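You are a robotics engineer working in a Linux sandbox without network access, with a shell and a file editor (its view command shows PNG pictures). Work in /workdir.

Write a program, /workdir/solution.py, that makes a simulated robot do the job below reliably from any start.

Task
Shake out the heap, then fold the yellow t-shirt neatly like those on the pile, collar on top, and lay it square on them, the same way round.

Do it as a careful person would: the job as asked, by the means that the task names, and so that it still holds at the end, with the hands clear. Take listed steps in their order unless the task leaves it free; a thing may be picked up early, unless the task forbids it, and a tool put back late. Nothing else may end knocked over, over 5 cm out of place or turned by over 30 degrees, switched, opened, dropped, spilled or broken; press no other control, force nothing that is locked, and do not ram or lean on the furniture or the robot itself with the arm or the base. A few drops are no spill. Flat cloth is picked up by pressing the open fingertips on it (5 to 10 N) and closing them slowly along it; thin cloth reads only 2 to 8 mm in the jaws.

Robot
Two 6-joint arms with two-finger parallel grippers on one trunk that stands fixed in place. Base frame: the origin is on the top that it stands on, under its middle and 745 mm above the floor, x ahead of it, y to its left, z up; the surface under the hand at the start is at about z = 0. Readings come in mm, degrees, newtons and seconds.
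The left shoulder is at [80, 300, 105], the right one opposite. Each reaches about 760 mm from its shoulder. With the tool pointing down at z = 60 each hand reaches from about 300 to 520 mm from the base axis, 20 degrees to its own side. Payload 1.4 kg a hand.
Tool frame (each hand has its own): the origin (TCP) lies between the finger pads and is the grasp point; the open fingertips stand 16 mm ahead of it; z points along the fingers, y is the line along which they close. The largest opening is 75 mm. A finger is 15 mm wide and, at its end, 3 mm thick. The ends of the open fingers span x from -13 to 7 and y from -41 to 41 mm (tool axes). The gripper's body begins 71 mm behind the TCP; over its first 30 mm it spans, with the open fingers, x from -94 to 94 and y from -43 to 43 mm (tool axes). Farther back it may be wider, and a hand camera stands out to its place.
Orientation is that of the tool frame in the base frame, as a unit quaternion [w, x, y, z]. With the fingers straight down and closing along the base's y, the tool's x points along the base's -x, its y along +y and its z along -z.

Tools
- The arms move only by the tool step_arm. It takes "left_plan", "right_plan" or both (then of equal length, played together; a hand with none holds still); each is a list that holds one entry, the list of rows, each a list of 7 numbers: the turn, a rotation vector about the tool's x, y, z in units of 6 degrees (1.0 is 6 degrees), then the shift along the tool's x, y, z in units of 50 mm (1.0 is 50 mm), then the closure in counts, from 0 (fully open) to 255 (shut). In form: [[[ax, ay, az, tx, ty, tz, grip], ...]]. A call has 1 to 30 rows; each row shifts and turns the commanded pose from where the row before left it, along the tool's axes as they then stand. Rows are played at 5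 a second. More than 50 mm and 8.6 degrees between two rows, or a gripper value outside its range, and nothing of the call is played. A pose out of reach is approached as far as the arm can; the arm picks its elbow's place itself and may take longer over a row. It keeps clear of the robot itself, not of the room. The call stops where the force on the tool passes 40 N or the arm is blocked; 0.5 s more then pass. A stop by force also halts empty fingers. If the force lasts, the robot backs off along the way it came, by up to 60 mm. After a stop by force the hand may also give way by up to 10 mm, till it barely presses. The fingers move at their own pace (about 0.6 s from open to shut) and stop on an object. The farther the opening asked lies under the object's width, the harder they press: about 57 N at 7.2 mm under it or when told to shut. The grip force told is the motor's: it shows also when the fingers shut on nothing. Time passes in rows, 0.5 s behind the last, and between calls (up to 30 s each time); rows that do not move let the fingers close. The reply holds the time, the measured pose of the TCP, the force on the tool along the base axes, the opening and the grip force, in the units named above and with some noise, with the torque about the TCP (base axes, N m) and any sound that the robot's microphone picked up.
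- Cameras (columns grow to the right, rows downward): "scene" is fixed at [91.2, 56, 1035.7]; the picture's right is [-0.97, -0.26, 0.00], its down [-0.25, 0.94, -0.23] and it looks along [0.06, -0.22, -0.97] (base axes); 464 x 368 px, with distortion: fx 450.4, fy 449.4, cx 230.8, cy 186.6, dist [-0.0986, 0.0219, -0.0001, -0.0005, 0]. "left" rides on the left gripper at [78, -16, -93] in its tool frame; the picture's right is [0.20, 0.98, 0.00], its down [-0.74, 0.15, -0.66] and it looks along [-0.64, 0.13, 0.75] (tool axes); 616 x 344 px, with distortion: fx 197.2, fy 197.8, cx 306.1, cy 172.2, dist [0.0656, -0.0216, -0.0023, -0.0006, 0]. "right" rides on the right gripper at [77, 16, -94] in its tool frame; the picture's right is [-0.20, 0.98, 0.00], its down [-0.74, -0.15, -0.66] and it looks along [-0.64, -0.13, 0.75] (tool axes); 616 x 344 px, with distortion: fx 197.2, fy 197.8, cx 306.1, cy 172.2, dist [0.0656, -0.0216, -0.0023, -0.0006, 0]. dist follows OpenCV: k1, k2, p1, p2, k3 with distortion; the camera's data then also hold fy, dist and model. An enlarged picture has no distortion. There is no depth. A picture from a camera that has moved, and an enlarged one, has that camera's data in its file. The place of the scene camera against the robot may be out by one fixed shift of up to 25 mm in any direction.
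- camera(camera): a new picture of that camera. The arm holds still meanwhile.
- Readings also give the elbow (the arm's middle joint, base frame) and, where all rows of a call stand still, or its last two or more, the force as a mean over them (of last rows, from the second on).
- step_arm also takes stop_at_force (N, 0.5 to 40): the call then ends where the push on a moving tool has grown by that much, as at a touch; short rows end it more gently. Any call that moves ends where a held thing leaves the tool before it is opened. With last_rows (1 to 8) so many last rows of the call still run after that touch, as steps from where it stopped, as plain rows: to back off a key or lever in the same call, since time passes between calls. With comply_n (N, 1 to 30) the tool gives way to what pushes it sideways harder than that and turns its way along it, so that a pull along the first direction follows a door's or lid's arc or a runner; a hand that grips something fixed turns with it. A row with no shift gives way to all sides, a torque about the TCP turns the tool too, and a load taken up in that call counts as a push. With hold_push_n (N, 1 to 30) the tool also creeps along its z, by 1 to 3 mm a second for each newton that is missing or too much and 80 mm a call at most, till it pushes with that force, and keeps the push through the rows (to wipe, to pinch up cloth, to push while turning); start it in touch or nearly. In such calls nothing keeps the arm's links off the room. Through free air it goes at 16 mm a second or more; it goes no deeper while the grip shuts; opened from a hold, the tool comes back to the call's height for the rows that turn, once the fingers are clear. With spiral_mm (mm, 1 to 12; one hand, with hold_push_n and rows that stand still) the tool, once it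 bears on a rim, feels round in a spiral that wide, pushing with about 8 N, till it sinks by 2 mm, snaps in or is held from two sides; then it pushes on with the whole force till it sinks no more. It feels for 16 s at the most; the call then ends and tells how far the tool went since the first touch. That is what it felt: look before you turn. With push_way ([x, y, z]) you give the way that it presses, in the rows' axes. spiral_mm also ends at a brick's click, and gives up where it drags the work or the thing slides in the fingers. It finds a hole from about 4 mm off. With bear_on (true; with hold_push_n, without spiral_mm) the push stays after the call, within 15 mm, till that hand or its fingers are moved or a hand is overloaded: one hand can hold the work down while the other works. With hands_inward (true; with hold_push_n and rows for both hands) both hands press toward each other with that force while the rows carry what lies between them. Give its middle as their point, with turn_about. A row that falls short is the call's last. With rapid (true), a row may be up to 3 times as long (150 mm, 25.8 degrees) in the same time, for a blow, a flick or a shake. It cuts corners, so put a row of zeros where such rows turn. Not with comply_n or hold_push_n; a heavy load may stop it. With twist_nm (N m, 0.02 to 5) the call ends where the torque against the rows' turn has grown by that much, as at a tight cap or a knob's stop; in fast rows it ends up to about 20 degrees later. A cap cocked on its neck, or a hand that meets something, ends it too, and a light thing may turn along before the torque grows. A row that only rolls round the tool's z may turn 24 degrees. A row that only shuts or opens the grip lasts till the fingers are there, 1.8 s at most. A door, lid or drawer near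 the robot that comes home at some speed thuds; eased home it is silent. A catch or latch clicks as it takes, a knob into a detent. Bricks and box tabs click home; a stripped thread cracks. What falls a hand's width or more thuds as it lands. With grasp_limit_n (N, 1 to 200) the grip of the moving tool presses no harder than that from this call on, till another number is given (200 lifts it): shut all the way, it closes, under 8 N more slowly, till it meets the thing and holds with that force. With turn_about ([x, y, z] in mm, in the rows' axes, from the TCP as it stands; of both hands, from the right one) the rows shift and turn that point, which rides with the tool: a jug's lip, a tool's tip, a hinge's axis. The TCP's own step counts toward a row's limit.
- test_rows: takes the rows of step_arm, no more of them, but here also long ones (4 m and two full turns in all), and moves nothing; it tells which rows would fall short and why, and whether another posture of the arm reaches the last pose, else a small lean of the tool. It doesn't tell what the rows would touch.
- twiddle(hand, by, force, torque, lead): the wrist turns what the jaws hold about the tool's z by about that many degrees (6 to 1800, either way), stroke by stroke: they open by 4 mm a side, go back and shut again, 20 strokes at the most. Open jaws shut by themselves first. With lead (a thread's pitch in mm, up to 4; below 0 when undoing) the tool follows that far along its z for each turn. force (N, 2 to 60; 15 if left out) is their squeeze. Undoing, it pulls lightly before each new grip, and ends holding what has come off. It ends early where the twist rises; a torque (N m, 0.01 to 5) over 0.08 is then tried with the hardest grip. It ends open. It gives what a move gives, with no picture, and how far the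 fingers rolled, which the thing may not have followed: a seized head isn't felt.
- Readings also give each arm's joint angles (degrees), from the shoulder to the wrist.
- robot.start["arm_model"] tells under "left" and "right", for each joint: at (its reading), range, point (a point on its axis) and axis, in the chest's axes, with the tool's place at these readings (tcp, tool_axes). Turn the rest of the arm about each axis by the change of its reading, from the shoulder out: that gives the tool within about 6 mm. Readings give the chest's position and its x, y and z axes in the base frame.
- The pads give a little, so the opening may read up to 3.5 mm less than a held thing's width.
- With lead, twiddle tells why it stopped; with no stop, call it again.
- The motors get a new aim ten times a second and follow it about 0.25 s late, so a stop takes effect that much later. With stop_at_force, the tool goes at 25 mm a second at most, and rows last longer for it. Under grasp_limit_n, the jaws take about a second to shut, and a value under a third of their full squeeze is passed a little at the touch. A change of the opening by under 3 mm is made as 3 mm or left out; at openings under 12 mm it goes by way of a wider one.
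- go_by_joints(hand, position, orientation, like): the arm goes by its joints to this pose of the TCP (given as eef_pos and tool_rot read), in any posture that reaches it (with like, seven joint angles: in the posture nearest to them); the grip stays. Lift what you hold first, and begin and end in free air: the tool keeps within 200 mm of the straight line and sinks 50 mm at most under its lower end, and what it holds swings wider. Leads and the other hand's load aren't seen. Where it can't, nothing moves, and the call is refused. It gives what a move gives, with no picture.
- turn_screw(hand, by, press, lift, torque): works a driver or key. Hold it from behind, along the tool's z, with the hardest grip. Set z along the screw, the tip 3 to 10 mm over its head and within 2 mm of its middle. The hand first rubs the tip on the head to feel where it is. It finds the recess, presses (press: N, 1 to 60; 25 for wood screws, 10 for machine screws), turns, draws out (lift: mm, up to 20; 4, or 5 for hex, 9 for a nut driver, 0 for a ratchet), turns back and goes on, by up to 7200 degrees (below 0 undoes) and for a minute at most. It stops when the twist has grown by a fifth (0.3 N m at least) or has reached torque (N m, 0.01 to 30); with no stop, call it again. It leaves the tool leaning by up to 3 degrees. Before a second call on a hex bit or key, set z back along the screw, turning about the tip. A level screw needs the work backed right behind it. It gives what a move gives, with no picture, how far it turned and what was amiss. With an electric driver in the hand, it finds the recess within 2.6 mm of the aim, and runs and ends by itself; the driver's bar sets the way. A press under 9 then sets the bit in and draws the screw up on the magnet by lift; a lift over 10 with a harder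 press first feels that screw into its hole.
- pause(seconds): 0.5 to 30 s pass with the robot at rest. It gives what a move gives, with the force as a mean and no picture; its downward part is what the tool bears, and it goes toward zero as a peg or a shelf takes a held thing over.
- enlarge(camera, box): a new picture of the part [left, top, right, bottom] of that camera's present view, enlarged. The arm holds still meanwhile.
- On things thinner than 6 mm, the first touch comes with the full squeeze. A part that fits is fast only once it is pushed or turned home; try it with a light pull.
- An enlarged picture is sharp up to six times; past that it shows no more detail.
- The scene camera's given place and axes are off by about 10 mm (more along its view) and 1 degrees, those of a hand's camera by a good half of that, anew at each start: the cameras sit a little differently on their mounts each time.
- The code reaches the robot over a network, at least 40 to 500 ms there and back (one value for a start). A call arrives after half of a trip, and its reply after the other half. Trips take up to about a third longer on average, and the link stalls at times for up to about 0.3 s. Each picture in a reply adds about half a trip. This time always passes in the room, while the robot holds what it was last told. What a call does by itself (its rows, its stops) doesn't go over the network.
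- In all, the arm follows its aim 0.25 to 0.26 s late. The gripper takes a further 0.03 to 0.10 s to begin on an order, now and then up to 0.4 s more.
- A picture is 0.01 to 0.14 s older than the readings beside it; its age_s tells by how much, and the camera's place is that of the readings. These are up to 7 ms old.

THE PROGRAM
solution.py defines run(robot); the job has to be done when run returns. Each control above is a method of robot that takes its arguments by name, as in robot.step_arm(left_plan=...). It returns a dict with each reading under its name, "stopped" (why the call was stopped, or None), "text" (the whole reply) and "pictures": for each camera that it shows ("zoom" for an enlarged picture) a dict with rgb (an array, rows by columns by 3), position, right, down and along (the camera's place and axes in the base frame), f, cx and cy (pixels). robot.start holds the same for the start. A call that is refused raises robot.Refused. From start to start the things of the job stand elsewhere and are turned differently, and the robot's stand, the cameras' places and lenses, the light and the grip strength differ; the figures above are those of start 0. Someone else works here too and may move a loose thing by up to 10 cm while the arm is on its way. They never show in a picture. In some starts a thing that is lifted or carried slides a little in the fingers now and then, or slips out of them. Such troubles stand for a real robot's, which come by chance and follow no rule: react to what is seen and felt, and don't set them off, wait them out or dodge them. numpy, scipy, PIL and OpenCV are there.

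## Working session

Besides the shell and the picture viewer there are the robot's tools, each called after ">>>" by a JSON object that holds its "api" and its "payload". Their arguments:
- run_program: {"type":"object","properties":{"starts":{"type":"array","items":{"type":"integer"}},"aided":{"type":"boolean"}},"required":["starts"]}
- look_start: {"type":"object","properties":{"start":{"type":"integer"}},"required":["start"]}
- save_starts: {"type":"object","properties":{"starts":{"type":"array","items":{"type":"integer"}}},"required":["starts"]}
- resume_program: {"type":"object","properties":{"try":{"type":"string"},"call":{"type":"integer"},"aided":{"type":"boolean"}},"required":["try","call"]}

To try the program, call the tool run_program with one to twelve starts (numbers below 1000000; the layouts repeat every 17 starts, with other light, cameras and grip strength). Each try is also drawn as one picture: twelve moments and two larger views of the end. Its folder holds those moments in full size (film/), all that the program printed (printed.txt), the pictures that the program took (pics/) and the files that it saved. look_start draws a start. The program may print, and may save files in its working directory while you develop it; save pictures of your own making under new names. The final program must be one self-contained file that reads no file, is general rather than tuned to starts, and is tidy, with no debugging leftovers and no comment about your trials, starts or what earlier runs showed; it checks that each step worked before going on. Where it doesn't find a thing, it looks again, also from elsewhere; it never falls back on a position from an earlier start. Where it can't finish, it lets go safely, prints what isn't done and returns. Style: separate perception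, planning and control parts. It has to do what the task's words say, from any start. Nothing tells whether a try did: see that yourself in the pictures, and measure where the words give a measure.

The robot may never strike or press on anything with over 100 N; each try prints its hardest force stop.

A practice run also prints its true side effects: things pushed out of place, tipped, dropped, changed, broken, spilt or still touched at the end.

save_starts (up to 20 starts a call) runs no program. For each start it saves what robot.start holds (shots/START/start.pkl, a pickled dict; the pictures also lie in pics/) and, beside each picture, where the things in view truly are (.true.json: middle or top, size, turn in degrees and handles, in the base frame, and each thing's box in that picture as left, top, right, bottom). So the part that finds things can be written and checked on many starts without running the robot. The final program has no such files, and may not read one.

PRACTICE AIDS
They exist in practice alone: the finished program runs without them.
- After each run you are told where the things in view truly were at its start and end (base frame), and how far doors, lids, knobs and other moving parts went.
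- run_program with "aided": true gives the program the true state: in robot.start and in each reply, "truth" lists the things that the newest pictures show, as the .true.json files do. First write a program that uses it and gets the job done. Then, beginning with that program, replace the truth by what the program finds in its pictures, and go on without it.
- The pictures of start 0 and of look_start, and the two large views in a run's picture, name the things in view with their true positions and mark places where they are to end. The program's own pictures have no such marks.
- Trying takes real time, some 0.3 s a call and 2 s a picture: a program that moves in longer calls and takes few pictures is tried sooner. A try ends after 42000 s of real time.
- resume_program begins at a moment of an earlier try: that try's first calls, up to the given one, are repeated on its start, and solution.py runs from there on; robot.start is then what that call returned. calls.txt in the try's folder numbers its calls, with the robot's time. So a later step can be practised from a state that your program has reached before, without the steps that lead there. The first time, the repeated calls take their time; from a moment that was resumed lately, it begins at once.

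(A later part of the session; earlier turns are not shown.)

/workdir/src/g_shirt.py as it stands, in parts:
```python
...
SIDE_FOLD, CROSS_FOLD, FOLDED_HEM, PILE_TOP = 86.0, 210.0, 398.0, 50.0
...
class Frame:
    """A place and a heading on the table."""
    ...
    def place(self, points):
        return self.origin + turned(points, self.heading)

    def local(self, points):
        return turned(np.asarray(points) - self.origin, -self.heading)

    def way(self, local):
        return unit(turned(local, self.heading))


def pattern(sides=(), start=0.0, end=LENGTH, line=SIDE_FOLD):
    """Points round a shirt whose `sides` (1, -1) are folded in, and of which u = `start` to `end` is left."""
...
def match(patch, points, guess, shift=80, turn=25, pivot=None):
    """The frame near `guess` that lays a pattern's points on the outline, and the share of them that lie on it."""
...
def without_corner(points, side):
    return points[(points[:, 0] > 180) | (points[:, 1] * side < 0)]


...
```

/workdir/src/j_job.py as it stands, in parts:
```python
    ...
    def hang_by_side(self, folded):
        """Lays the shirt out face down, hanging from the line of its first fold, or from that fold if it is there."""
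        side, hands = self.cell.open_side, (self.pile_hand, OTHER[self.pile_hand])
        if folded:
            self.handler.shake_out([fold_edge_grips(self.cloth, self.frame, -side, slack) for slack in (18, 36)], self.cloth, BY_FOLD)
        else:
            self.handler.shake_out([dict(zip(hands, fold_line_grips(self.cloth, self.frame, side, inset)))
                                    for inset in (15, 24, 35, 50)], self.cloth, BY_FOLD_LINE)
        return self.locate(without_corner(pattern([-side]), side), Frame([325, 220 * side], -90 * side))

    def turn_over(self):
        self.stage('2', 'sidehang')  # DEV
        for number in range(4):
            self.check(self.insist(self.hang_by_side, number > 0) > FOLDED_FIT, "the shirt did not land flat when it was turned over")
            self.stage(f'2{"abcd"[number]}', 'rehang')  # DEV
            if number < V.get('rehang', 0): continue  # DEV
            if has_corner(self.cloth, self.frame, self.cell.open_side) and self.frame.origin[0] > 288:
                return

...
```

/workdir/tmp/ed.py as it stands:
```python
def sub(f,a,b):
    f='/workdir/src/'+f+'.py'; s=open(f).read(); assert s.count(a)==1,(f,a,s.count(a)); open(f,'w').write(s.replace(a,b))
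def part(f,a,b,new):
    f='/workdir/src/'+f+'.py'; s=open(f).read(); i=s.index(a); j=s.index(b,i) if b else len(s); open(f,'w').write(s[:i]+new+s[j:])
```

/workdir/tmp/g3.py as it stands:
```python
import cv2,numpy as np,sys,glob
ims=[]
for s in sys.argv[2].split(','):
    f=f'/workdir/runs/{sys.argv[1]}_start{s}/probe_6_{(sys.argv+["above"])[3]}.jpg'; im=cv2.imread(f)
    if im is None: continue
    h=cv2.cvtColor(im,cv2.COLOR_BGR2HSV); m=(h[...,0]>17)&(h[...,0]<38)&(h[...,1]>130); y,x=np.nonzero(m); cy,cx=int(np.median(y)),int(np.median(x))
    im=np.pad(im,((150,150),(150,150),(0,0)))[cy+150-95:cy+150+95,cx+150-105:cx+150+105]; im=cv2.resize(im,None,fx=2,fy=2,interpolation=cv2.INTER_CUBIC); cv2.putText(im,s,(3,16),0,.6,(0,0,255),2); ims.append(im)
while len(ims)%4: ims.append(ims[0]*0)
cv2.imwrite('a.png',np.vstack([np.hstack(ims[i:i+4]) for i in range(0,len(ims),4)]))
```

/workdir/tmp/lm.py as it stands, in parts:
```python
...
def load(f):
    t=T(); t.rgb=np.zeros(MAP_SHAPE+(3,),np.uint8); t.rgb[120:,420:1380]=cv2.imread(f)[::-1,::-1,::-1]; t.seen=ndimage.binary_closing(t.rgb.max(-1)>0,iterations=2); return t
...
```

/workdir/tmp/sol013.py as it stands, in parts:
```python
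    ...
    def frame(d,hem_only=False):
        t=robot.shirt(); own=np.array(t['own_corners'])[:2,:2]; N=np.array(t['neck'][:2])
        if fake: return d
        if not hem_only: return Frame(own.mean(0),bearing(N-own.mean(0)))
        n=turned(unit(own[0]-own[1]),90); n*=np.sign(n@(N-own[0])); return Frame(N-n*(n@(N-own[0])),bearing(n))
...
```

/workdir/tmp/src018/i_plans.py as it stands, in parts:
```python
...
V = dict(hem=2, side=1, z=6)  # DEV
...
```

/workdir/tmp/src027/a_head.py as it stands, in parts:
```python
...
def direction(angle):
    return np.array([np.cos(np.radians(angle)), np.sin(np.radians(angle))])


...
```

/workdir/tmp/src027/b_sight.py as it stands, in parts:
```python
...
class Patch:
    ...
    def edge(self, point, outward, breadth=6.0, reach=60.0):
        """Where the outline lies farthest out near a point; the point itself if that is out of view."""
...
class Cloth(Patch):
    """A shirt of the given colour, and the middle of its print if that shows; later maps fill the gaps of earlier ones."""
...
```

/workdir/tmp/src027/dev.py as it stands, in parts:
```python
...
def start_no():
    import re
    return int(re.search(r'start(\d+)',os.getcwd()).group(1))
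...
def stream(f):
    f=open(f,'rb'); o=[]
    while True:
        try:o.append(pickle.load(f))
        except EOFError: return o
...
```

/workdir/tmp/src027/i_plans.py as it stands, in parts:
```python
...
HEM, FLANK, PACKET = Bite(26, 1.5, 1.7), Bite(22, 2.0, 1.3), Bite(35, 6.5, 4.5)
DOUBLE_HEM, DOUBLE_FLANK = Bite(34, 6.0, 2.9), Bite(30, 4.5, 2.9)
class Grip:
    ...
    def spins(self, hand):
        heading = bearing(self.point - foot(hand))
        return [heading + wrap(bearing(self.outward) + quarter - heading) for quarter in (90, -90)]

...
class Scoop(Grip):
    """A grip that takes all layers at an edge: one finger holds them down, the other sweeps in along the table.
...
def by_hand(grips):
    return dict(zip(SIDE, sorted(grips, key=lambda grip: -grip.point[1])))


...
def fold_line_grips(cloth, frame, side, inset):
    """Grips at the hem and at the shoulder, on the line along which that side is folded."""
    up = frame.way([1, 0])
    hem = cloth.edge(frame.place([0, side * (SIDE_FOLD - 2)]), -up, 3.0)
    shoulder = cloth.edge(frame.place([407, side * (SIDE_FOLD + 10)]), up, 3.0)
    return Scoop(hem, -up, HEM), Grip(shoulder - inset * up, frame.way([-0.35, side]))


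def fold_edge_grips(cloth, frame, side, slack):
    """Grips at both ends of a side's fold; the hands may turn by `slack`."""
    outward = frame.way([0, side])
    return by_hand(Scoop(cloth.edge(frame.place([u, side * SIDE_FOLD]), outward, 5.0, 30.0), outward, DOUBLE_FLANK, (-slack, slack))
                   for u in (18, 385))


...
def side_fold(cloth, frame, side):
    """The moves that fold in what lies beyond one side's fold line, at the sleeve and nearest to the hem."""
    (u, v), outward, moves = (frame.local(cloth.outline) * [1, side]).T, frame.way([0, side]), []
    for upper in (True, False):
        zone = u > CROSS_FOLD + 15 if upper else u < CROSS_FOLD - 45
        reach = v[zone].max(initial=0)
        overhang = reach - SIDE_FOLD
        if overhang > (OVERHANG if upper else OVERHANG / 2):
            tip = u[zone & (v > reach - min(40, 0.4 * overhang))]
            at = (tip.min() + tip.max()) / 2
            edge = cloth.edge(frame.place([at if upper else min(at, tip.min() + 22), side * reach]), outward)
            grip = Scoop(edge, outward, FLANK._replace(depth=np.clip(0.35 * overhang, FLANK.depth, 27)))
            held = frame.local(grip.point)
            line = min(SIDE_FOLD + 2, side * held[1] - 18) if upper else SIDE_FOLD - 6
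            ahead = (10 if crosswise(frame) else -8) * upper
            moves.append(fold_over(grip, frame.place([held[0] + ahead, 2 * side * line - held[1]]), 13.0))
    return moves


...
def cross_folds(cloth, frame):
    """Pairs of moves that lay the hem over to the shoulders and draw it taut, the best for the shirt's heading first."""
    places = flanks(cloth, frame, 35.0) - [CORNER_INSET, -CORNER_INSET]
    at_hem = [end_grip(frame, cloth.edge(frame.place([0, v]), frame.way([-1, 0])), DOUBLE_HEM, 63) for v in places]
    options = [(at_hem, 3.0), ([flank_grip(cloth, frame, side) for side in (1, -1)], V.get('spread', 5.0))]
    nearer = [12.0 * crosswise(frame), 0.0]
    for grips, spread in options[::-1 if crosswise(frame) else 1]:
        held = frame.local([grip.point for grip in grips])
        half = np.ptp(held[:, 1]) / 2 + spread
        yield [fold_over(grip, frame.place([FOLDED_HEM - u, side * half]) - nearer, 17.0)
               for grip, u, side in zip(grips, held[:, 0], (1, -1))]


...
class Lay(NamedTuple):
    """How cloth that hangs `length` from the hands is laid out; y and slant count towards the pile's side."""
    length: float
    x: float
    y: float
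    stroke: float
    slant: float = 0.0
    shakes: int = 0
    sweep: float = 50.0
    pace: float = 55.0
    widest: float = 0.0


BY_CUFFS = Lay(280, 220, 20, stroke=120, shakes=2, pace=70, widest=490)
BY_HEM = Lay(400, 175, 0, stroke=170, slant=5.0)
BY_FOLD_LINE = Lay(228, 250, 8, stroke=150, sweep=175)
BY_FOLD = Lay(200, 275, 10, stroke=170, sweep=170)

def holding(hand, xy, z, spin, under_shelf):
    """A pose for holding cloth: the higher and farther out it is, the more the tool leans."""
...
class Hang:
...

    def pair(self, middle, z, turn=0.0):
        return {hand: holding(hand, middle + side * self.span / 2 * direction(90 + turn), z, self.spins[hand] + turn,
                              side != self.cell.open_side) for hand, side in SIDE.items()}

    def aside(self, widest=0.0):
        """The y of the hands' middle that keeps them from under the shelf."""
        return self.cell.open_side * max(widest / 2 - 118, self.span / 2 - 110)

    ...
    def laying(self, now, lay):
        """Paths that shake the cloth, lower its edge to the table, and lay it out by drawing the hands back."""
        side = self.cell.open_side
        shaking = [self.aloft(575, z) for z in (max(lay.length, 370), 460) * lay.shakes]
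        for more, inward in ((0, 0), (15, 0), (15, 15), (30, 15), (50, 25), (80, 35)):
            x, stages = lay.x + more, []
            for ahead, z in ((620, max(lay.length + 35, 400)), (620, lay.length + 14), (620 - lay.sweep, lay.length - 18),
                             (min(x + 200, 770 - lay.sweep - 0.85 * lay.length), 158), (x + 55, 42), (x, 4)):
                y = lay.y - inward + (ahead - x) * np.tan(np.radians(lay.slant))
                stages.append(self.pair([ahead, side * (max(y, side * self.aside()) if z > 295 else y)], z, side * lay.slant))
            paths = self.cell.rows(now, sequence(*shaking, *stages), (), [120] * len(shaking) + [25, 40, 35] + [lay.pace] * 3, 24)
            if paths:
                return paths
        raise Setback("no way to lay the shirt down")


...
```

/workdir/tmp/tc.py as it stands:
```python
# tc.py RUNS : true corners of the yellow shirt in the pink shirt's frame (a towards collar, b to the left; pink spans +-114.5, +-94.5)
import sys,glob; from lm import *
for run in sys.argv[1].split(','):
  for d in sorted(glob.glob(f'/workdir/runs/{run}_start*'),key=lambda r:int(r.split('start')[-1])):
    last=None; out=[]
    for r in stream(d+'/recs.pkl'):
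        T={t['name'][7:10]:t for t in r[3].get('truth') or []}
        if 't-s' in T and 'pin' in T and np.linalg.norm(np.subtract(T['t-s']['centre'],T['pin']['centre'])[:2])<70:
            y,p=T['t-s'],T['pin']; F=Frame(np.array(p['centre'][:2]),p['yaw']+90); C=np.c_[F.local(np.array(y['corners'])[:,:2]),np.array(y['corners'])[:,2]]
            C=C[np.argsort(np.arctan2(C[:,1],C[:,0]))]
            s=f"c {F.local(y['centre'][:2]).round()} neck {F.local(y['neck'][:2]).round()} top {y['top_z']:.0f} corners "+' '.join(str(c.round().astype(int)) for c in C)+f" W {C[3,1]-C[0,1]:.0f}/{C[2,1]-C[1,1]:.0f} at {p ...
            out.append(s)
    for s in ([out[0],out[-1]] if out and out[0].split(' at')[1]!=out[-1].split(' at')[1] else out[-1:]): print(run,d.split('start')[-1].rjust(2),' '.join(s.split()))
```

View /workdir/tmp/a.png

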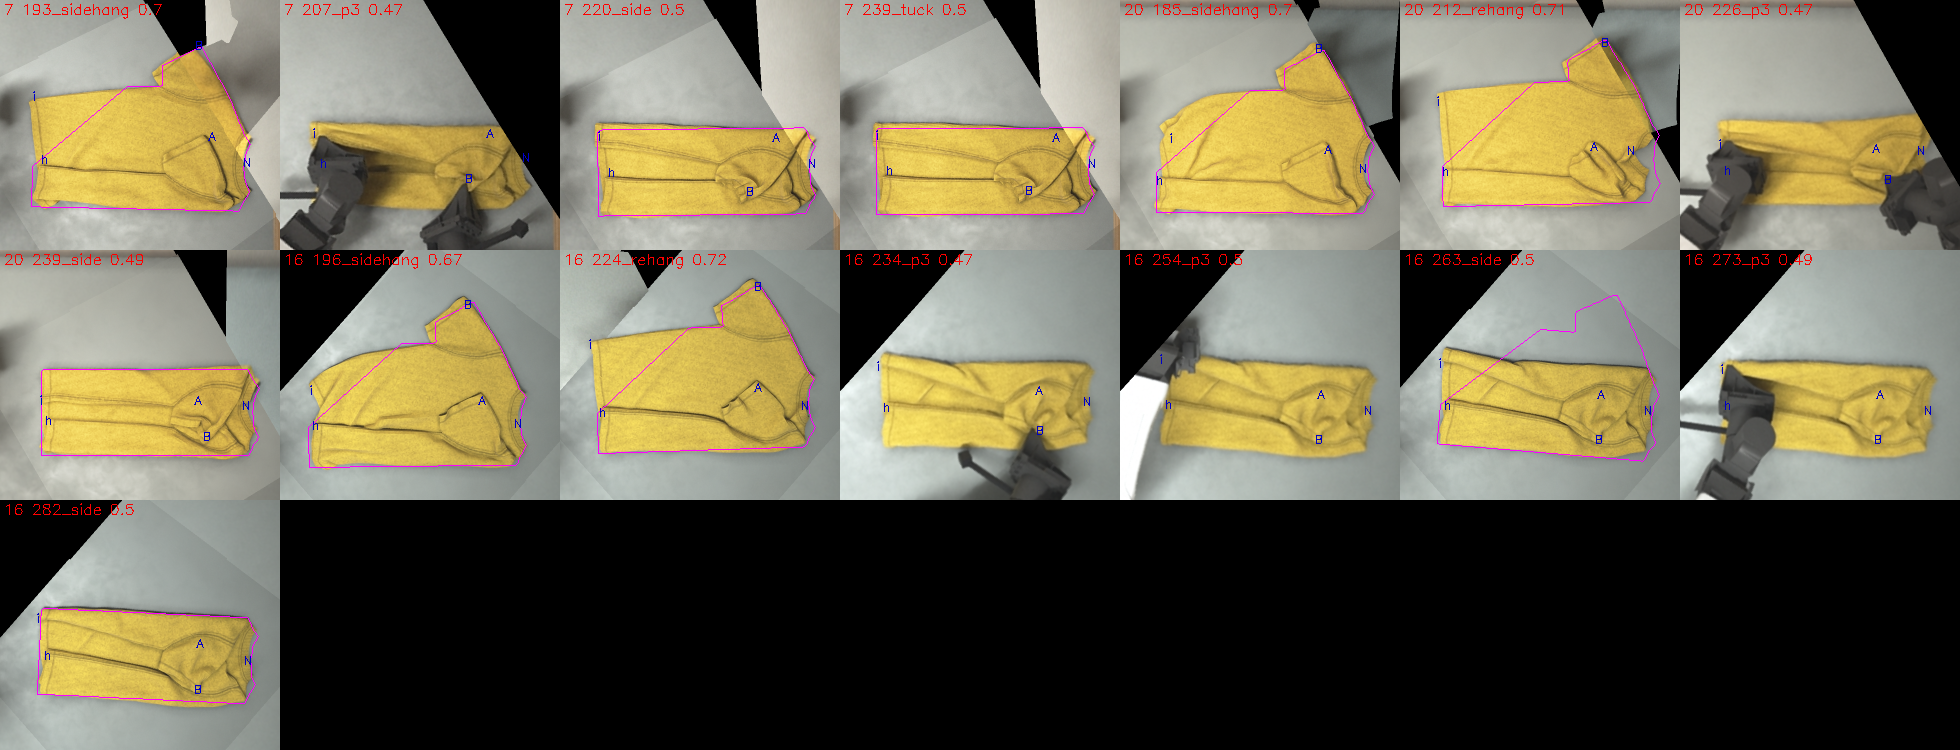

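```bash
cd /workdir/tmp; cat > x.py <<'E'
from ed import *
sub('i_plans','return Scoop(hem, -up, HEM), Grip','return Scoop(hem, -up, HEM._replace(depth=21)), Grip')
sub('i_plans','''    outward = frame.way([0, side])
    return by_hand(Scoop(cloth.edge(frame.place([u, side * SIDE_FOLD]), outward, 5.0, 30.0), outward, DOUBLE_FLANK, (-slack, slack))
                   for u in (18, 385))''','''    outward, hem = frame.way([0, side]), frame.local(cloth.edge(frame.place([0, side * (SIDE_FOLD - 25)]), frame.way([-1, 0])))[0]
    return by_hand(Scoop(cloth.edge(frame.place([u, side * SIDE_FOLD]), outward, 5.0, 30.0), outward, DOUBLE_FLANK, (-slack, slack))
                   for u in (hem + 13, 380))''')
sub('i_plans','Lay(228, 250, 8, stroke=150, sweep=175)','Lay(228, 243, 8, stroke=150, sweep=180)')
sub('i_plans','Lay(200, 275, 10, stroke=170, sweep=170)','Lay(200, 248, 10, stroke=170, sweep=190)')
sub('i_plans','''    def pair(self, middle, z, turn=0.0):
        return {hand: holding(hand, middle + side * self.span / 2 * direction(90 + turn), z, self.spins[hand] + turn,
                              side != self.cell.open_side) for hand, side in SIDE.items()}''','''    def pair(self, middle, z, turn=0.0, slope=0.0):
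        return {hand: holding(hand, middle + side * self.span / 2 * direction(90 + turn), z - side * slope * self.span / 2,
                              self.spins[hand] + turn, side != self.cell.open_side) for hand, side in SIDE.items()}''')
sub('i_plans','''                y = lay.y - inward + (ahead - x) * np.tan(np.radians(lay.slant))
                stages.append(self.pair([ahead, side * (max(y, side * self.aside()) if z > 295 else y)], z, side * lay.slant))''',
'''                slope = lay.slope * min((z - 4) / lay.length, 1) * (z < 400)
                y = lay.y - inward + (ahead - x) * np.tan(np.radians(lay.slant)) + slope * lay.length
                y = max(y, side * self.aside()) if z > 295 else y
                stages.append(self.pair([ahead, side * y], z, side * lay.slant, side * slope))''')
sub('i_plans','''    widest: float = 0.0

''','''    widest: float = 0.0
    slope: float = 0.0

''')
sub('j_job',"for slack in (18, 36)], self.cloth, BY_FOLD)","for slack in (18, 36)], self.cloth, BY_FOLD._replace(slope=V['slope']))")
sub('j_job',"self.cloth, BY_FOLD_LINE)","self.cloth, BY_FOLD_LINE._replace(slope=V['slope']))")
sub('j_job','and self.frame.origin[0] > 288','and 288 < self.frame.origin[0] < 332')
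sub('i_plans',"V.get('spread', 5.0)","8.0")
sub('i_plans',"nearer = [12.0 * crosswise","nearer = [5.0 * crosswise")
sub('i_plans','''            line = min(SIDE_FOLD + 2, side * held[1] - 18) if upper else SIDE_FOLD - 6
''','''            other = -np.percentile(v[zone], 15)
            line = SIDE_FOLD - np.clip(other - SIDE_FOLD, -4, 10) * (other < SIDE_FOLD + 30)
            line = min(line + 2, side * held[1] - 18) if upper else line - 6
''')
E
python x.py; cat > j5.py <<'E'
from lm import *
from i_plans import *
for run in ('026','027'):
  for d in sorted(glob.glob(f'/workdir/runs/{run}_start*')):
    M=[m for m in stream(d+'/maps.pkl') if m[0][8:-4] in('sidehang','rehang')] or [m for m in stream(d+'/maps.pkl') if m[0][8:-4]=='side'][:1]
    m=M[-1]; c=Cloth([load(d+'/'+m[0])]); L='hang' in m[0]
    F,fit=match(c,without_corner(pattern([-1]),1),Frame([325,220],-90)) if L else match(c,pattern([-1]),Frame([150,0],0))
    u,v=F.local(c.outline).T
    print(d[-11:],m[0],F.origin,[round(-np.percentile(v[z],15)) for z in (u>225,u<165)],[F.local(x[1][-1,:2]) for x in side_fold(c,F,1)])
E
python j5.py
```

```text
/026_start0 map_192_side.png [147.8  12.9] [84, 84] [array([306.4,   0.9]), array([18.6, 46. ])]
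026_start10 map_211_sidehang.png [281.8 221.6] [85, 86] [array([322.9,  -5.9]), array([11.1, 37.6])]
026_start11 map_206_side.png [145.9   1.4] [90, 83] [array([302.1,  11.1]), array([22.9, 37.9])]
026_start14 map_202_sidehang.png [302.1 206.9] [87, 84] [array([318.5, -46.3]), array([78.1, 49.5])]
/026_start2 map_183_side.png [157.5   0.3] [87, 88] [array([313.1, -47.6]), array([21.5, 22.8])]
/026_start3 map_194_sidehang.png [320.4 203.8] [89, 86] [array([328.9, -55.6]), array([23.9, 40. ])]
/026_start4 map_190_sidehang.png [305.6 223.8] [89, 78] [array([311.2, -40.6]), array([137.8,  71.2])]
/026_start5 map_204_side.png [143.3   5.8] [87, 86] [array([306.6, -40.9]), array([25. , 30.1])]
/026_start6 map_198_sidehang.png [304.5 216.4] [87, 82] [array([311.2, -47.6]), array([79.8, 67.3])]
/026_start7 map_195_sidehang.png [310.1 220.3] [88, 81] [array([305.1, -48.5]), array([96.6, 60.1])]
/026_start8 map_181_side.png [154.3  -1.8] [214, 163] [array([297.3,  19.9]), array([23.1, 28.9])]
/026_start9 map_194_sidehang.png [318.4 219.7] [87, 83] [array([315.5, -42. ]), array([103.2,  54.7])]
027_start10 map_256_rehang.png [341.7 211. ] [86, 87] [array([330.6, -55.6]), array([28.7, 20.8])]
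027_start14 map_218_rehang.png [336.  204.5] [89, 85] [array([318.2, -53.5]), array([13.7, 44.2])]
027_start16 map_224_rehang.png [338.9 205.6] [93, 85] [array([319.2, -60.3]), array([13.6, 46.1])]
027_start20 map_212_rehang.png [332.7 195.5] [89, 85] [array([322.1, -45. ]), array([15. , 42.6])]
027_start21 map_208_rehang.png [342.3 207.8] [87, 86] [array([314.4, -67.4]), array([ 6.3, 31. ])]
027_start23 map_230_rehang.png [333.6 212.2] [88, 85] [array([302.6, -73. ]), array([27.3, 44.1])]
027_start24 map_223_rehang.png [337.5 199.7] [94, 85] [array([323.7, -63.4]), array([18. , 34.1])]
/027_start3 map_227_rehang.png [331.4 209.4] [93, 86] [array([322.8, -66.8]), array([39.4, 44.6])]
/027_start4 map_216_rehang.png [342.4 208.3] [87, 85] [array([321.2, -49.7]), array([15.2, 40.2])]
/027_start6 map_241_rehang.png [347.3 208.2] [89, 86] [array([310.6, -60.1]), array([27.1, 52.1])]
/027_start7 map_193_sidehang.png [333.5 214.1] [88, 79] [array([308.8, -36.3]), array([16.3, 59.7])]
/027_start9 map_210_rehang.png [338.3 208.1] [87, 85] [array([325.9, -44.1]), array([33.7, 41.2])]
```

```bash
cd /workdir/tmp; cat > x.py <<'E'
from ed import *
sub('i_plans','''            other = -np.percentile(v[zone], 15)
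            line = SIDE_FOLD - np.clip(other - SIDE_FOLD, -4, 10) * (other < SIDE_FOLD + 30)
            line = min(line + 2, side * held[1] - 18) if upper else line - 6
''','''            line = min(SIDE_FOLD + 2, side * held[1] - 18) if upper else SIDE_FOLD - 6
''')
sub('i_plans','frame.place([0, side * (SIDE_FOLD - 2)]), -up, 3.0)','frame.place([0, side * SIDE_FOLD]), -up, 3.0)')
E
python x.py; cat > ../solution.py <<'E'
import sys; sys.path.insert(0,'/workdir/src')
import j_job
from dev import *
@guarded
def run(robot):
    s=start_no()
    j_job.V.update(hangs=6,slope=0.17*(s%17 in (3,6,9,16)))
    j_job.run(robot)
E
cd ..; sed -i 's/Frame(\[325, 220 \* side\], -90 \* side)/Frame([312, 212 * side], -90 * side)/' src/j_job.py; bash tmp/dry.sh 3 4 6 7 9 10 14 16
```

```text
3 sim 296.8 cpu 33.4 []
4 sim 291.6 cpu 27.4 []
6 sim 286.6 cpu 32.2 []
7 sim 292.2 cpu 30.8 []
9 sim 306.2 cpu 33.8 []
10 sim 298.0 cpu 32.6 []
14 sim 291.6 cpu 30.8 []
16 sim 287.8 cpu 31.9 []
```

```bash
cd /workdir; cp -r src tmp/src028
```

```text
(no output)
```

>>> {"api": "run_program", "payload": {"starts": [103,105,106,108,109,111,112,114,115,116,117,118], "aided": true}}

```text
start 103: the program ran to its end; ended at 472 s after 349 calls; force stops 0; side effects: none; picture: runs/028_start103/film.png
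truly, at the start (base frame, mm): yellow t-shirt middle [217.0, -106.0, 28.0], its own corners (two of the hem, then the upper outer ends) [[277.0, -133.0, 2.0], [261.0, -42.0, 2.0], [234.0, -11.0, 1.0], [250.0, -194.0, 1.0]], the middle of its top edge [121.0, -72.0, 2.0], 21% lying open; folded pink t-shirt middle [385.0, -597.0, 39.0], turned 109.0 degrees; folded green t-shirt middle [376.0, -607.0, 18.0], turned 106.0 degrees; shirt board middle [382.0, -603.0, 4.0], turned 108.0 degrees
truly, at the end (base frame, mm): yellow t-shirt middle [407.0, -589.0, 63.0], its own corners (two of the hem, then the upper outer ends) [[363.0, -679.0, 62.0], [325.0, -571.0, 60.0], [357.0, -625.0, 55.0], [352.0, -584.0, 77.0]], the middle of its top edge [283.0, -626.0, 51.0], 29% lying open; folded pink t-shirt middle [388.0, -590.0, 39.0], turned 107.0 degrees; folded green t-shirt middle [378.0, -602.0, 18.0], turned 104.0 degrees; shirt board middle [384.0, -596.0, 4.0], turned 106.0 degrees

start 105: the program ran to its end; ended at 467 s after 306 calls; force stops 0; side effects: none; picture: runs/028_start105/film.png
truly, at the start (base frame, mm): yellow t-shirt middle [270.0, 39.0, 28.0], its own corners (two of the hem, then the upper outer ends) [[205.0, 37.0, 2.0], [259.0, -38.0, 2.0], [296.0, -54.0, 1.0], [203.0, 104.0, 1.0]], the middle of its top edge [372.0, 50.0, 2.0], 20% lying open; folded pink t-shirt middle [94.0, 536.0, 39.0], turned -92.0 degrees; folded green t-shirt middle [104.0, 537.0, 18.0], turned -95.0 degrees; shirt board middle [100.0, 540.0, 4.0], turned -93.0 degrees
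truly, at the end (base frame, mm): yellow t-shirt middle [82.0, 553.0, 58.0], its own corners (two of the hem, then the upper outer ends) [[153.0, 670.0, 23.0], [157.0, 471.0, 54.0], [113.0, 590.0, 56.0], [160.0, 555.0, 54.0]], the middle of its top edge [204.0, 534.0, 51.0], 33% lying open

start 106: the program ran to its end; ended at 473 s after 329 calls; force stops 0; side effects: none; picture: runs/028_start106/film.png
truly, at the start (base frame, mm): yellow t-shirt middle [233.0, 14.0, 28.0], its own corners (two of the hem, then the upper outer ends) [[169.0, 4.0, 2.0], [231.0, -64.0, 2.0], [270.0, -76.0, 1.0], [159.0, 70.0, 1.0]], the middle of its top edge [333.0, 36.0, 2.0], 21% lying open; folded pink t-shirt middle [76.0, 579.0, 39.0], turned -92.0 degrees; folded green t-shirt middle [86.0, 580.0, 18.0], turned -95.0 degrees; shirt board middle [81.0, 583.0, 4.0], turned -93.0 degrees
truly, at the end (base frame, mm): yellow t-shirt middle [424.0, 17.0, 15.0], its own corners (two of the hem, then the upper outer ends) [[503.0, 6.0, 11.0], [537.0, 52.0, 5.0], [427.0, 21.0, 11.0], [455.0, -15.0, 21.0]], the middle of its top edge [536.0, 24.0, 2.0], 24% lying open

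start 108: the program ran to its end; ended at 386 s after 288 calls; force stops 0; side effects: none; picture: runs/028_start108/film.png
truly, at the start (base frame, mm): yellow t-shirt middle [320.0, 35.0, 28.0], its own corners (two of the hem, then the upper outer ends) [[264.0, 70.0, 2.0], [267.0, -22.0, 2.0], [288.0, -57.0, 1.0], [301.0, 126.0, 1.0]], the middle of its top edge [410.0, -14.0, 2.0], 20% lying open; folded pink t-shirt middle [183.0, 564.0, 39.0], turned -59.0 degrees; folded green t-shirt middle [188.0, 569.0, 18.0], turned -61.0 degrees; shirt board middle [185.0, 571.0, 4.0], turned -60.0 degrees
truly, at the end (base frame, mm): yellow t-shirt middle [175.0, 575.0, 61.0], its own corners (two of the hem, then the upper outer ends) [[201.0, 674.0, 51.0], [293.0, 517.0, 59.0], [222.0, 643.0, 59.0], [238.0, 575.0, 57.0]], the middle of its top edge [275.0, 626.0, 51.0], 30% lying open; folded pink t-shirt middle [180.0, 573.0, 39.0], turned -68.0 degrees; folded green t-shirt middle [187.0, 582.0, 18.0], turned -70.0 degrees; shirt board middle [182.0, 581.0, 4.0], turned -69.0 degrees

start 109: the program ran to its end; ended at 356 s after 295 calls; force stops 0; side effects: none; picture: runs/028_start109/film.png
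truly, at the start (base frame, mm): yellow t-shirt middle [325.0, 90.0, 28.0], its own corners (two of the hem, then the upper outer ends) [[260.0, 91.0, 2.0], [309.0, 14.0, 2.0], [346.0, -5.0, 1.0], [262.0, 158.0, 1.0]], the middle of its top edge [427.0, 94.0, 2.0], 21% lying open; folded pink t-shirt middle [172.0, 663.0, 39.0], turned -69.0 degrees; folded green t-shirt middle [181.0, 672.0, 18.0], turned -72.0 degrees; shirt board middle [175.0, 670.0, 4.0], turned -70.0 degrees
truly, at the end (base frame, mm): yellow t-shirt middle [173.0, 688.0, 60.0], its own corners (two of the hem, then the upper outer ends) [[198.0, 804.0, 23.0], [257.0, 595.0, 59.0], [212.0, 736.0, 53.0], [254.0, 677.0, 60.0]], the middle of its top edge [293.0, 691.0, 50.0], 32% lying open

start 111: the program ran to its end; ended at 600 s after 350 calls; force stops 0; side effects: none; picture: runs/028_start111/film.png
truly, at the start (base frame, mm): yellow t-shirt middle [258.0, 33.0, 28.0], its own corners (two of the hem, then the upper outer ends) [[205.0, 72.0, 2.0], [202.0, -20.0, 2.0], [222.0, -56.0, 1.0], [245.0, 126.0, 1.0]], the middle of its top edge [345.0, -20.0, 2.0], 21% lying open
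truly, at the end (base frame, mm): yellow t-shirt middle [43.0, 593.0, 62.0], its own corners (two of the hem, then the upper outer ends) [[143.0, 664.0, 45.0], [89.0, 514.0, 54.0], [114.0, 618.0, 55.0], [102.0, 566.0, 64.0]], the middle of its top edge [156.0, 583.0, 51.0], 30% lying open

start 112: the program ran to its end; ended at 488 s after 371 calls; force stops 0; side effects: none; picture: runs/028_start112/film.png
truly, at the start (base frame, mm): yellow t-shirt middle [233.0, 32.0, 28.0], its own corners (two of the hem, then the upper outer ends) [[170.0, 49.0, 2.0], [199.0, -38.0, 2.0], [230.0, -65.0, 1.0], [188.0, 114.0, 1.0]], the middle of its top edge [333.0, 12.0, 2.0], 20% lying open; folded pink t-shirt middle [96.0, 604.0, 39.0], turned -92.0 degrees; folded green t-shirt middle [106.0, 605.0, 18.0], turned -94.0 degrees; shirt board middle [101.0, 608.0, 4.0], turned -93.0 degrees
truly, at the end (base frame, mm): yellow t-shirt middle [94.0, 615.0, 62.0], its own corners (two of the hem, then the upper outer ends) [[161.0, 670.0, 54.0], [170.0, 561.0, 55.0], [124.0, 648.0, 60.0], [168.0, 588.0, 62.0]], the middle of its top edge [211.0, 575.0, 50.0], 30% lying open

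start 114: the program ran to its end; ended at 358 s after 285 calls; force stops 0; side effects: none; picture: runs/028_start114/film.png
truly, at the start (base frame, mm): yellow t-shirt middle [169.0, 35.0, 28.0], its own corners (two of the hem, then the upper outer ends) [[227.0, 5.0, 2.0], [216.0, 96.0, 2.0], [192.0, 129.0, 1.0], [196.0, -54.0, 1.0]], the middle of its top edge [75.0, 75.0, 2.0], 20% lying open; folded pink t-shirt middle [333.0, -559.0, 39.0], turned 84.0 degrees; folded green t-shirt middle [323.0, -557.0, 18.0], turned 81.0 degrees; shirt board middle [327.0, -563.0, 4.0], turned 83.0 degrees
truly, at the end (base frame, mm): yellow t-shirt middle [351.0, -572.0, 61.0], its own corners (two of the hem, then the upper outer ends) [[277.0, -598.0, 63.0], [309.0, -509.0, 54.0], [290.0, -615.0, 60.0], [286.0, -528.0, 55.0]], the middle of its top edge [217.0, -567.0, 50.0], 31% lying open; folded pink t-shirt middle [333.0, -567.0, 39.0], turned 85.0 degrees; folded green t-shirt middle [323.0, -565.0, 18.0], turned 82.0 degrees; shirt board middle [328.0, -571.0, 4.0], turned 83.0 degrees

start 115: the program ran to its end; ended at 388 s after 312 calls; force stops 0; side effects: shirt board was pushed out of place; picture: runs/028_start115/film.png
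truly, at the start (base frame, mm): yellow t-shirt middle [180.0, -20.0, 28.0], its own corners (two of the hem, then the upper outer ends) [[241.0, -44.0, 2.0], [222.0, 46.0, 2.0], [194.0, 76.0, 1.0], [216.0, -106.0, 1.0]], the middle of its top edge [83.0, 10.0, 2.0], 20% lying open; folded pink t-shirt middle [403.0, -598.0, 39.0], turned 60.0 degrees; folded green t-shirt middle [395.0, -601.0, 18.0], turned 58.0 degrees; shirt board middle [396.0, -599.0, 4.0], turned 59.0 degrees
truly, at the end (base frame, mm): yellow t-shirt middle [436.0, -610.0, 51.0], its own corners (two of the hem, then the upper outer ends) [[350.0, -601.0, 59.0], [389.0, -513.0, 58.0], [393.0, -625.0, 48.0], [380.0, -582.0, 64.0]], the middle of its top edge [317.0, -594.0, 47.0], 24% lying open; folded pink t-shirt middle [414.0, -522.0, 39.0], turned 75.0 degrees; folded green t-shirt middle [403.0, -525.0, 18.0], turned 72.0 degrees; shirt board middle [406.0, -527.0, 4.0], turned 73.0 degrees

start 116: the program ran to its end; ended at 482 s after 304 calls; force stops 0; side effects: none; picture: runs/028_start116/film.png
truly, at the start (base frame, mm): yellow t-shirt middle [235.0, 43.0, 28.0], its own corners (two of the hem, then the upper outer ends) [[171.0, 58.0, 2.0], [203.0, -28.0, 2.0], [235.0, -54.0, 1.0], [187.0, 123.0, 1.0]], the middle of its top edge [336.0, 26.0, 2.0], 20% lying open; folded pink t-shirt middle [68.0, 576.0, 39.0], turned -90.0 degrees; folded green t-shirt middle [78.0, 579.0, 18.0], turned -93.0 degrees
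truly, at the end (base frame, mm): yellow t-shirt middle [65.0, 584.0, 61.0], its own corners (two of the hem, then the upper outer ends) [[127.0, 699.0, 61.0], [134.0, 485.0, 54.0], [104.0, 637.0, 58.0], [136.0, 551.0, 60.0]], the middle of its top edge [180.0, 550.0, 51.0], 31% lying open

start 117: the program ran to its end; ended at 387 s after 281 calls; force stops 0; side effects: none; picture: runs/028_start117/film.png
truly, at the start (base frame, mm): yellow t-shirt middle [225.0, 96.0, 28.0], its own corners (two of the hem, then the upper outer ends) [[290.0, 99.0, 2.0], [235.0, 173.0, 2.0], [198.0, 189.0, 1.0], [293.0, 32.0, 1.0]], the middle of its top edge [123.0, 84.0, 2.0], 21% lying open; folded pink t-shirt middle [394.0, -455.0, 39.0], turned 105.0 degrees; folded green t-shirt middle [384.0, -467.0, 18.0], turned 102.0 degrees; shirt board middle [390.0, -460.0, 4.0], turned 104.0 degrees
truly, at the end (base frame, mm): yellow t-shirt middle [420.0, -459.0, 64.0], its own corners (two of the hem, then the upper outer ends) [[356.0, -527.0, 51.0], [347.0, -410.0, 56.0], [364.0, -497.0, 58.0], [374.0, -452.0, 70.0]], the middle of its top edge [297.0, -480.0, 51.0], 27% lying open; folded pink t-shirt middle [403.0, -467.0, 39.0], turned 103.0 degrees; folded green t-shirt middle [389.0, -494.0, 18.0], turned 101.0 degrees; shirt board middle [395.0, -488.0, 4.0], turned 102.0 degrees

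start 118: the program ran to its end; ended at 412 s after 303 calls; force stops 0; side effects: none; picture: runs/028_start118/film.png
truly, at the start (base frame, mm): yellow t-shirt middle [342.0, 52.0, 28.0], its own corners (two of the hem, then the upper outer ends) [[277.0, 62.0, 2.0], [316.0, -21.0, 2.0], [350.0, -44.0, 1.0], [288.0, 128.0, 1.0]], the middle of its top edge [443.0, 44.0, 2.0], 20% lying open; folded green t-shirt middle [159.0, 575.0, 18.0], turned -98.0 degrees; shirt board middle [154.0, 582.0, 4.0], turned -97.0 degrees
truly, at the end (base frame, mm): yellow t-shirt middle [155.0, 593.0, 61.0], its own corners (two of the hem, then the upper outer ends) [[224.0, 659.0, 62.0], [227.0, 481.0, 58.0], [191.0, 615.0, 60.0], [236.0, 597.0, 52.0]], the middle of its top edge [274.0, 569.0, 52.0], 31% lying open; folded pink t-shirt middle [157.0, 585.0, 39.0], turned -97.0 degrees
```

```bash
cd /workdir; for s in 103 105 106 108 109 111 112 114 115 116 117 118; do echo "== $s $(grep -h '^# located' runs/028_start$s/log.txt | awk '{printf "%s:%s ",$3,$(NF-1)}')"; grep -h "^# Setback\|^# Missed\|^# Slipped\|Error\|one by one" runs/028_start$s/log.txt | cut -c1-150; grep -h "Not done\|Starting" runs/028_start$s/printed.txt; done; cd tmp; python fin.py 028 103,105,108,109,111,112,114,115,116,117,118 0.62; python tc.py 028
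```

```text
== 103 cuff:0.79 cuff:0.96 hem:0.92 hem:0.92 side:0.87 side:0.97 half:0.96 half:0.86 half:0.98 
# Missed the fingers did not catch the cloth
# Missed the fingers did not catch the cloth
== 105 cuff:0.76 cuff:0.95 hem:0.95 hem:0.96 sidehang:0.95 side:0.8 tuck:0.81 half:0.71 
Not done: the shirt does not lie square on the pile.
== 106 cuff:0.34 cuff:0.79 hem:0.5 hem:0.85 hem:0.55 hem:0.58 hem:0.55 hem:0.44 cuff:0.53 hem:0.85 side:0.92 side:0.97 half:0.98 
# Setback the shirt does not come to lie flat
Starting over: the shirt does not come to lie flat.
Not done: there is no place where both hands reach the pile.
== 108 cuff:0.57 cuff:0.88 hem:0.64 hem:0.66 sidehang:0.81 side:0.88 half:0.86 
== 109 cuff:0.76 cuff:0.98 hem:0.81 hem:0.83 sidehang:0.85 side:0.93 tuck:0.85 half:0.76 
Not done: the shirt does not lie square on the pile.
== 111 cuff:0.67 cuff:0.93 hem:0.89 hem:0.88 sidehang:0.97 rehang:0.94 side:0.94 tuck:0.88 half:0.62 
== 112 cuff:0.78 cuff:0.97 hem:0.92 hem:0.93 sidehang:0.88 rehang:0.87 side:0.93 half:0.81 half:0.93 
# Missed the fingers did not catch the cloth
== 114 cuff:0.74 cuff:0.99 hem:0.77 hem:0.77 side:0.87 side:0.93 half:0.86 
== 115 cuff:0.84 cuff:0.99 hem:0.96 hem:0.96 side:0.96 side:0.97 half:1.0 
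== 116 cuff:0.62 cuff:0.92 hem:0.98 hem:0.99 sidehang:0.84 side:0.84 half:0.96 
Not done: the shirt does not lie square on the pile.
== 117 cuff:0.77 cuff:0.96 hem:0.9 hem:0.9 side:0.81 side:0.96 half:0.96 
== 118 cuff:0.76 cuff:0.94 hem:0.91 hem:0.91 sidehang:0.93 side:0.97 half:0.78 
028 103 c [-15. -1.] neck [109. -5.] top 96 corners [-80 -98 75] [123 -54 45] [82 89 57] [-89 88 62] W 186/143 at [399.0, -255.0]
028 103 c [-18. 5.] neck [111. 4.] top 84 corners [-107 -86 67] [108 -62 54] [85 99 57] [-122 77 73] W 163/161 at [388.0, -590.0]
028 105 c [-8. 19.] neck [116. 3.] top 89 corners [-90 -68 84] [114 -73 63] [ 98 105 50] [-102 105 74] W 174/178 at [414.0, 129.0]
028 105 c [-10. 21.] neck [113. 6.] top 81 corners [-108 -68 74] [112 -69 63] [ 95 110 42] [-111 108 53] W 176/180 at [91.0, 532.0]
028 108 c [-6. 3.] neck [108. 12.] top 96 corners [-74 -82 81] [116 -79 66] [ 71 108 41] [-92 84 81] W 166/187 at [418.0, 146.0]
028 108 c [-4. 4.] neck [108. 14.] top 88 corners [-93 -83 73] [118 -76 66] [ 72 110 40] [-105 80 71] W 163/186 at [180.0, 573.0]
028 109 c [-5. 7.] neck [115. -10.] top 92 corners [-100 -77 82] [118 -85 66] [ 92 108 48] [-91 101 57] W 178/193 at [427.0, 115.0]
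028 109 c [-6. 11.] neck [114. -3.] top 92 corners [-106 -77 73] [119 -75 67] [ 96 107 46] [-114 84 68] W 161/182 at [180.0, 678.0]
028 111 c [-12. 4.] neck [100. 11.] top 94 corners [-96 -92 83] [ 96 -76 64] [ 82 117 52] [-99 90 81] W 182/193 at [422.0, 153.0]
028 111 c [-12. 8.] neck [101. 20.] top 90 corners [-103 -92 76] [ 96 -71 65] [ 80 123 41] [-111 87 71] W 180/193 at [53.0, 583.0]
028 112 c [-4. -3.] neck [116. -37.] top 89 corners [-95 -85 85] [ 110 -103 55] [104 89 47] [-91 87 70] W 172/192 at [426.0, 104.0]
028 112 c [-4. -3.] neck [116. -35.] top 85 corners [-102 -88 69] [ 111 -102 57] [102 91 48] [-105 80 69] W 168/194 at [98.0, 618.0]
028 114 c [-14. 2.] neck [117. 10.] top 103 corners [-96 -82 56] [102 -88 53] [ 94 106 50] [-83 84 65] W 166/194 at [378.0, -223.0]
028 114 c [-18. 3.] neck [116. 10.] top 86 corners [-127 -71 62] [102 -87 54] [ 94 106 48] [-109 90 67] W 161/193 at [333.0, -567.0]
028 115 c [-18. -0.] neck [105. -6.] top 105 corners [-98 -80 71] [ 65 -99 54] [101 96 53] [-74 87 73] W 168/195 at [370.0, -242.0]
028 115 c [-41. 56.] neck [77. 67.] top 110 corners [-121 -29 73] [ 1 -75 56] [ 87 127 22] [-130 118 22] W 148/202 at [415.0, -512.0]
028 116 c [-7. -8.] neck [110. -46.] top 97 corners [-93 -79 82] [ 105 -107 48] [110 71 56] [-80 90 61] W 169/178 at [408.0, 144.0]
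028 116 c [-7. -7.] neck [108. -41.] top 84 corners [-103 -91 60] [ 105 -102 46] [107 74 57] [-104 81 61] W 172/176 at [72.0, 591.0]
028 117 c [-16. -6.] neck [104. -13.] top 101 corners [-99 -79 59] [117 -66 54] [85 80 60] [-86 75 64] W 154/147 at [374.0, -232.0]
028 117 c [-18. -4.] neck [106. -11.] top 90 corners [-116 -78 83] [117 -64 53] [87 82 60] [-112 81 72] W 159/145 at [403.0, -467.0]
028 118 c [-3. 7.] neck [118. -4.] top 93 corners [-75 -85 62] [113 -88 65] [ 98 101 52] [-103 85 86] W 170/189 at [414.0, 161.0]
028 118 c [-3. 8.] neck [118. -2.] top 84 corners [-96 -81 68] [116 -84 64] [ 98 102 54] [-111 84 71] W 165/186 at [157.0, 585.0]
```

View /workdir/tmp/a.png

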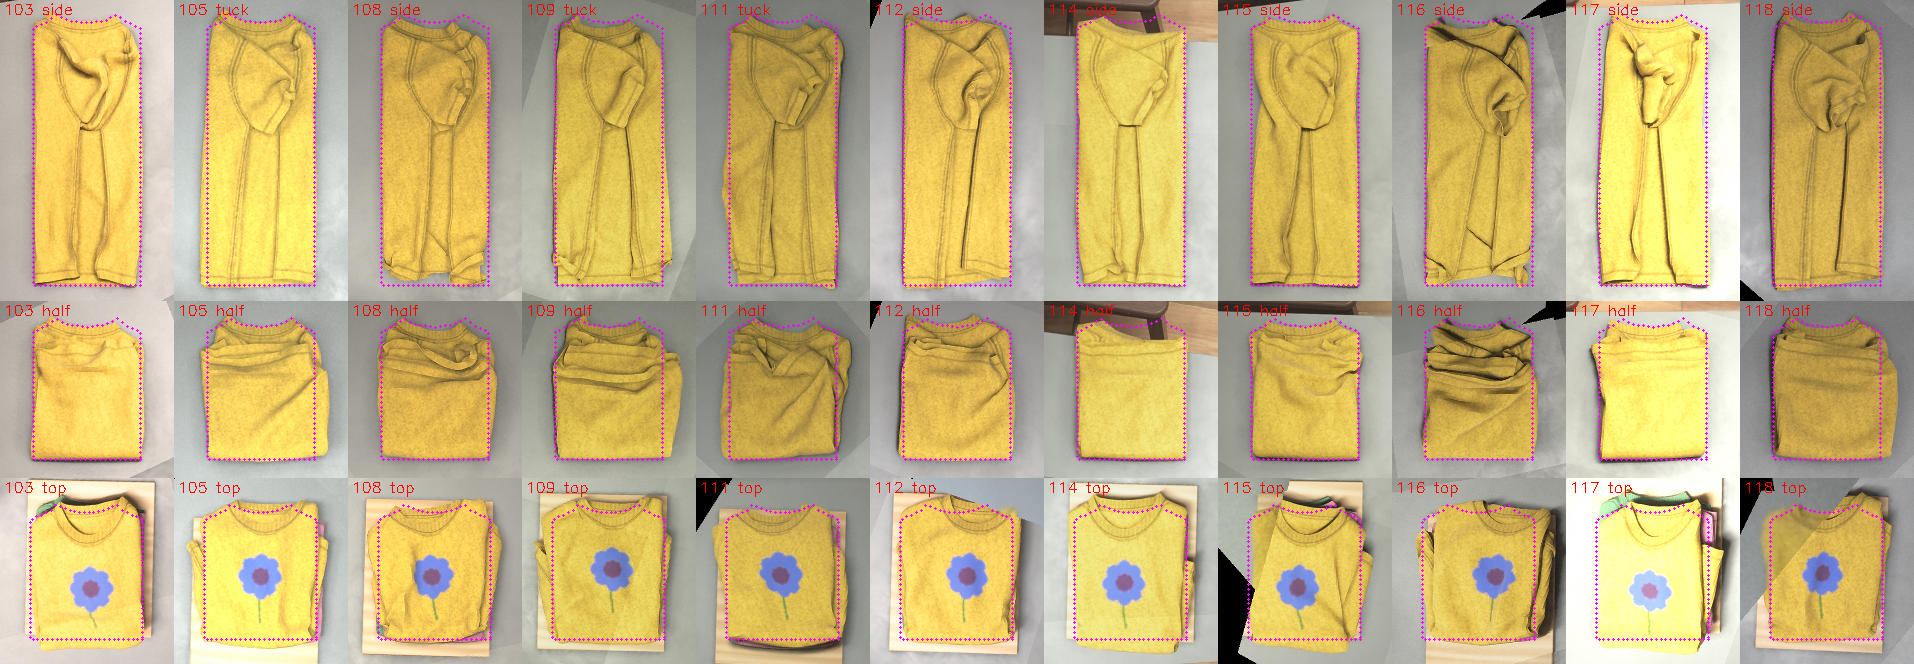

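```bash
cd /workdir/tmp; python g3.py 028 103,105,108,109,111,112,114,115,116,117,118 above; grep -h "^# margins" ../runs/028_start{103,105,108,109,111,112,114,115,116,117,118}/log.txt | cut -c1-70
```

```text
# margins [16.7  1.8 12.5  4.8] [296.4  -6.8] [('t-s', 418.0, -253.0, 
# margins [14.1 16.7  8.4 25.3] [317.6   2. ] [('t-s', 407.0, 149.0, 8
# margins [ 5.  16.5 11.6 23.9] [317.5   3.7] [('t-s', 412.0, 147.0, 8
# margins [ 9.1  8.9 19.3 28.3] [329.   -4.4] [('t-s', 422.0, 122.0, 9
# margins [11.1 13.9  2.  23.5] [321.4   2.8] [('t-s', 409.0, 157.0, 8
# margins [ 8.2 12.5 15.6  7.3] [318.2 -16.1] [('t-s', 422.0, 100.0, 8
# margins [22.3  8.2 17.3 11.4] [306.1  12.3] [('t-s', 395.0, -227.0, 
# margins [21.1 17.8 15.1 -0.4] [299.2  11.4] [('t-s', 391.0, -246.0, 
# margins [ 9.2 30.6  8.7 11. ] [318.4 -22.7] [('t-s', 401.0, 136.0, 8
# margins [22.4 20.   8.7 -1.9] [293.9   4.4] [('t-s', 394.0, -226.0, 
# margins [ 4.6 12.6 18.7 15.5] [320.8   7.3] [('t-s', 411.0, 169.0, 8
```

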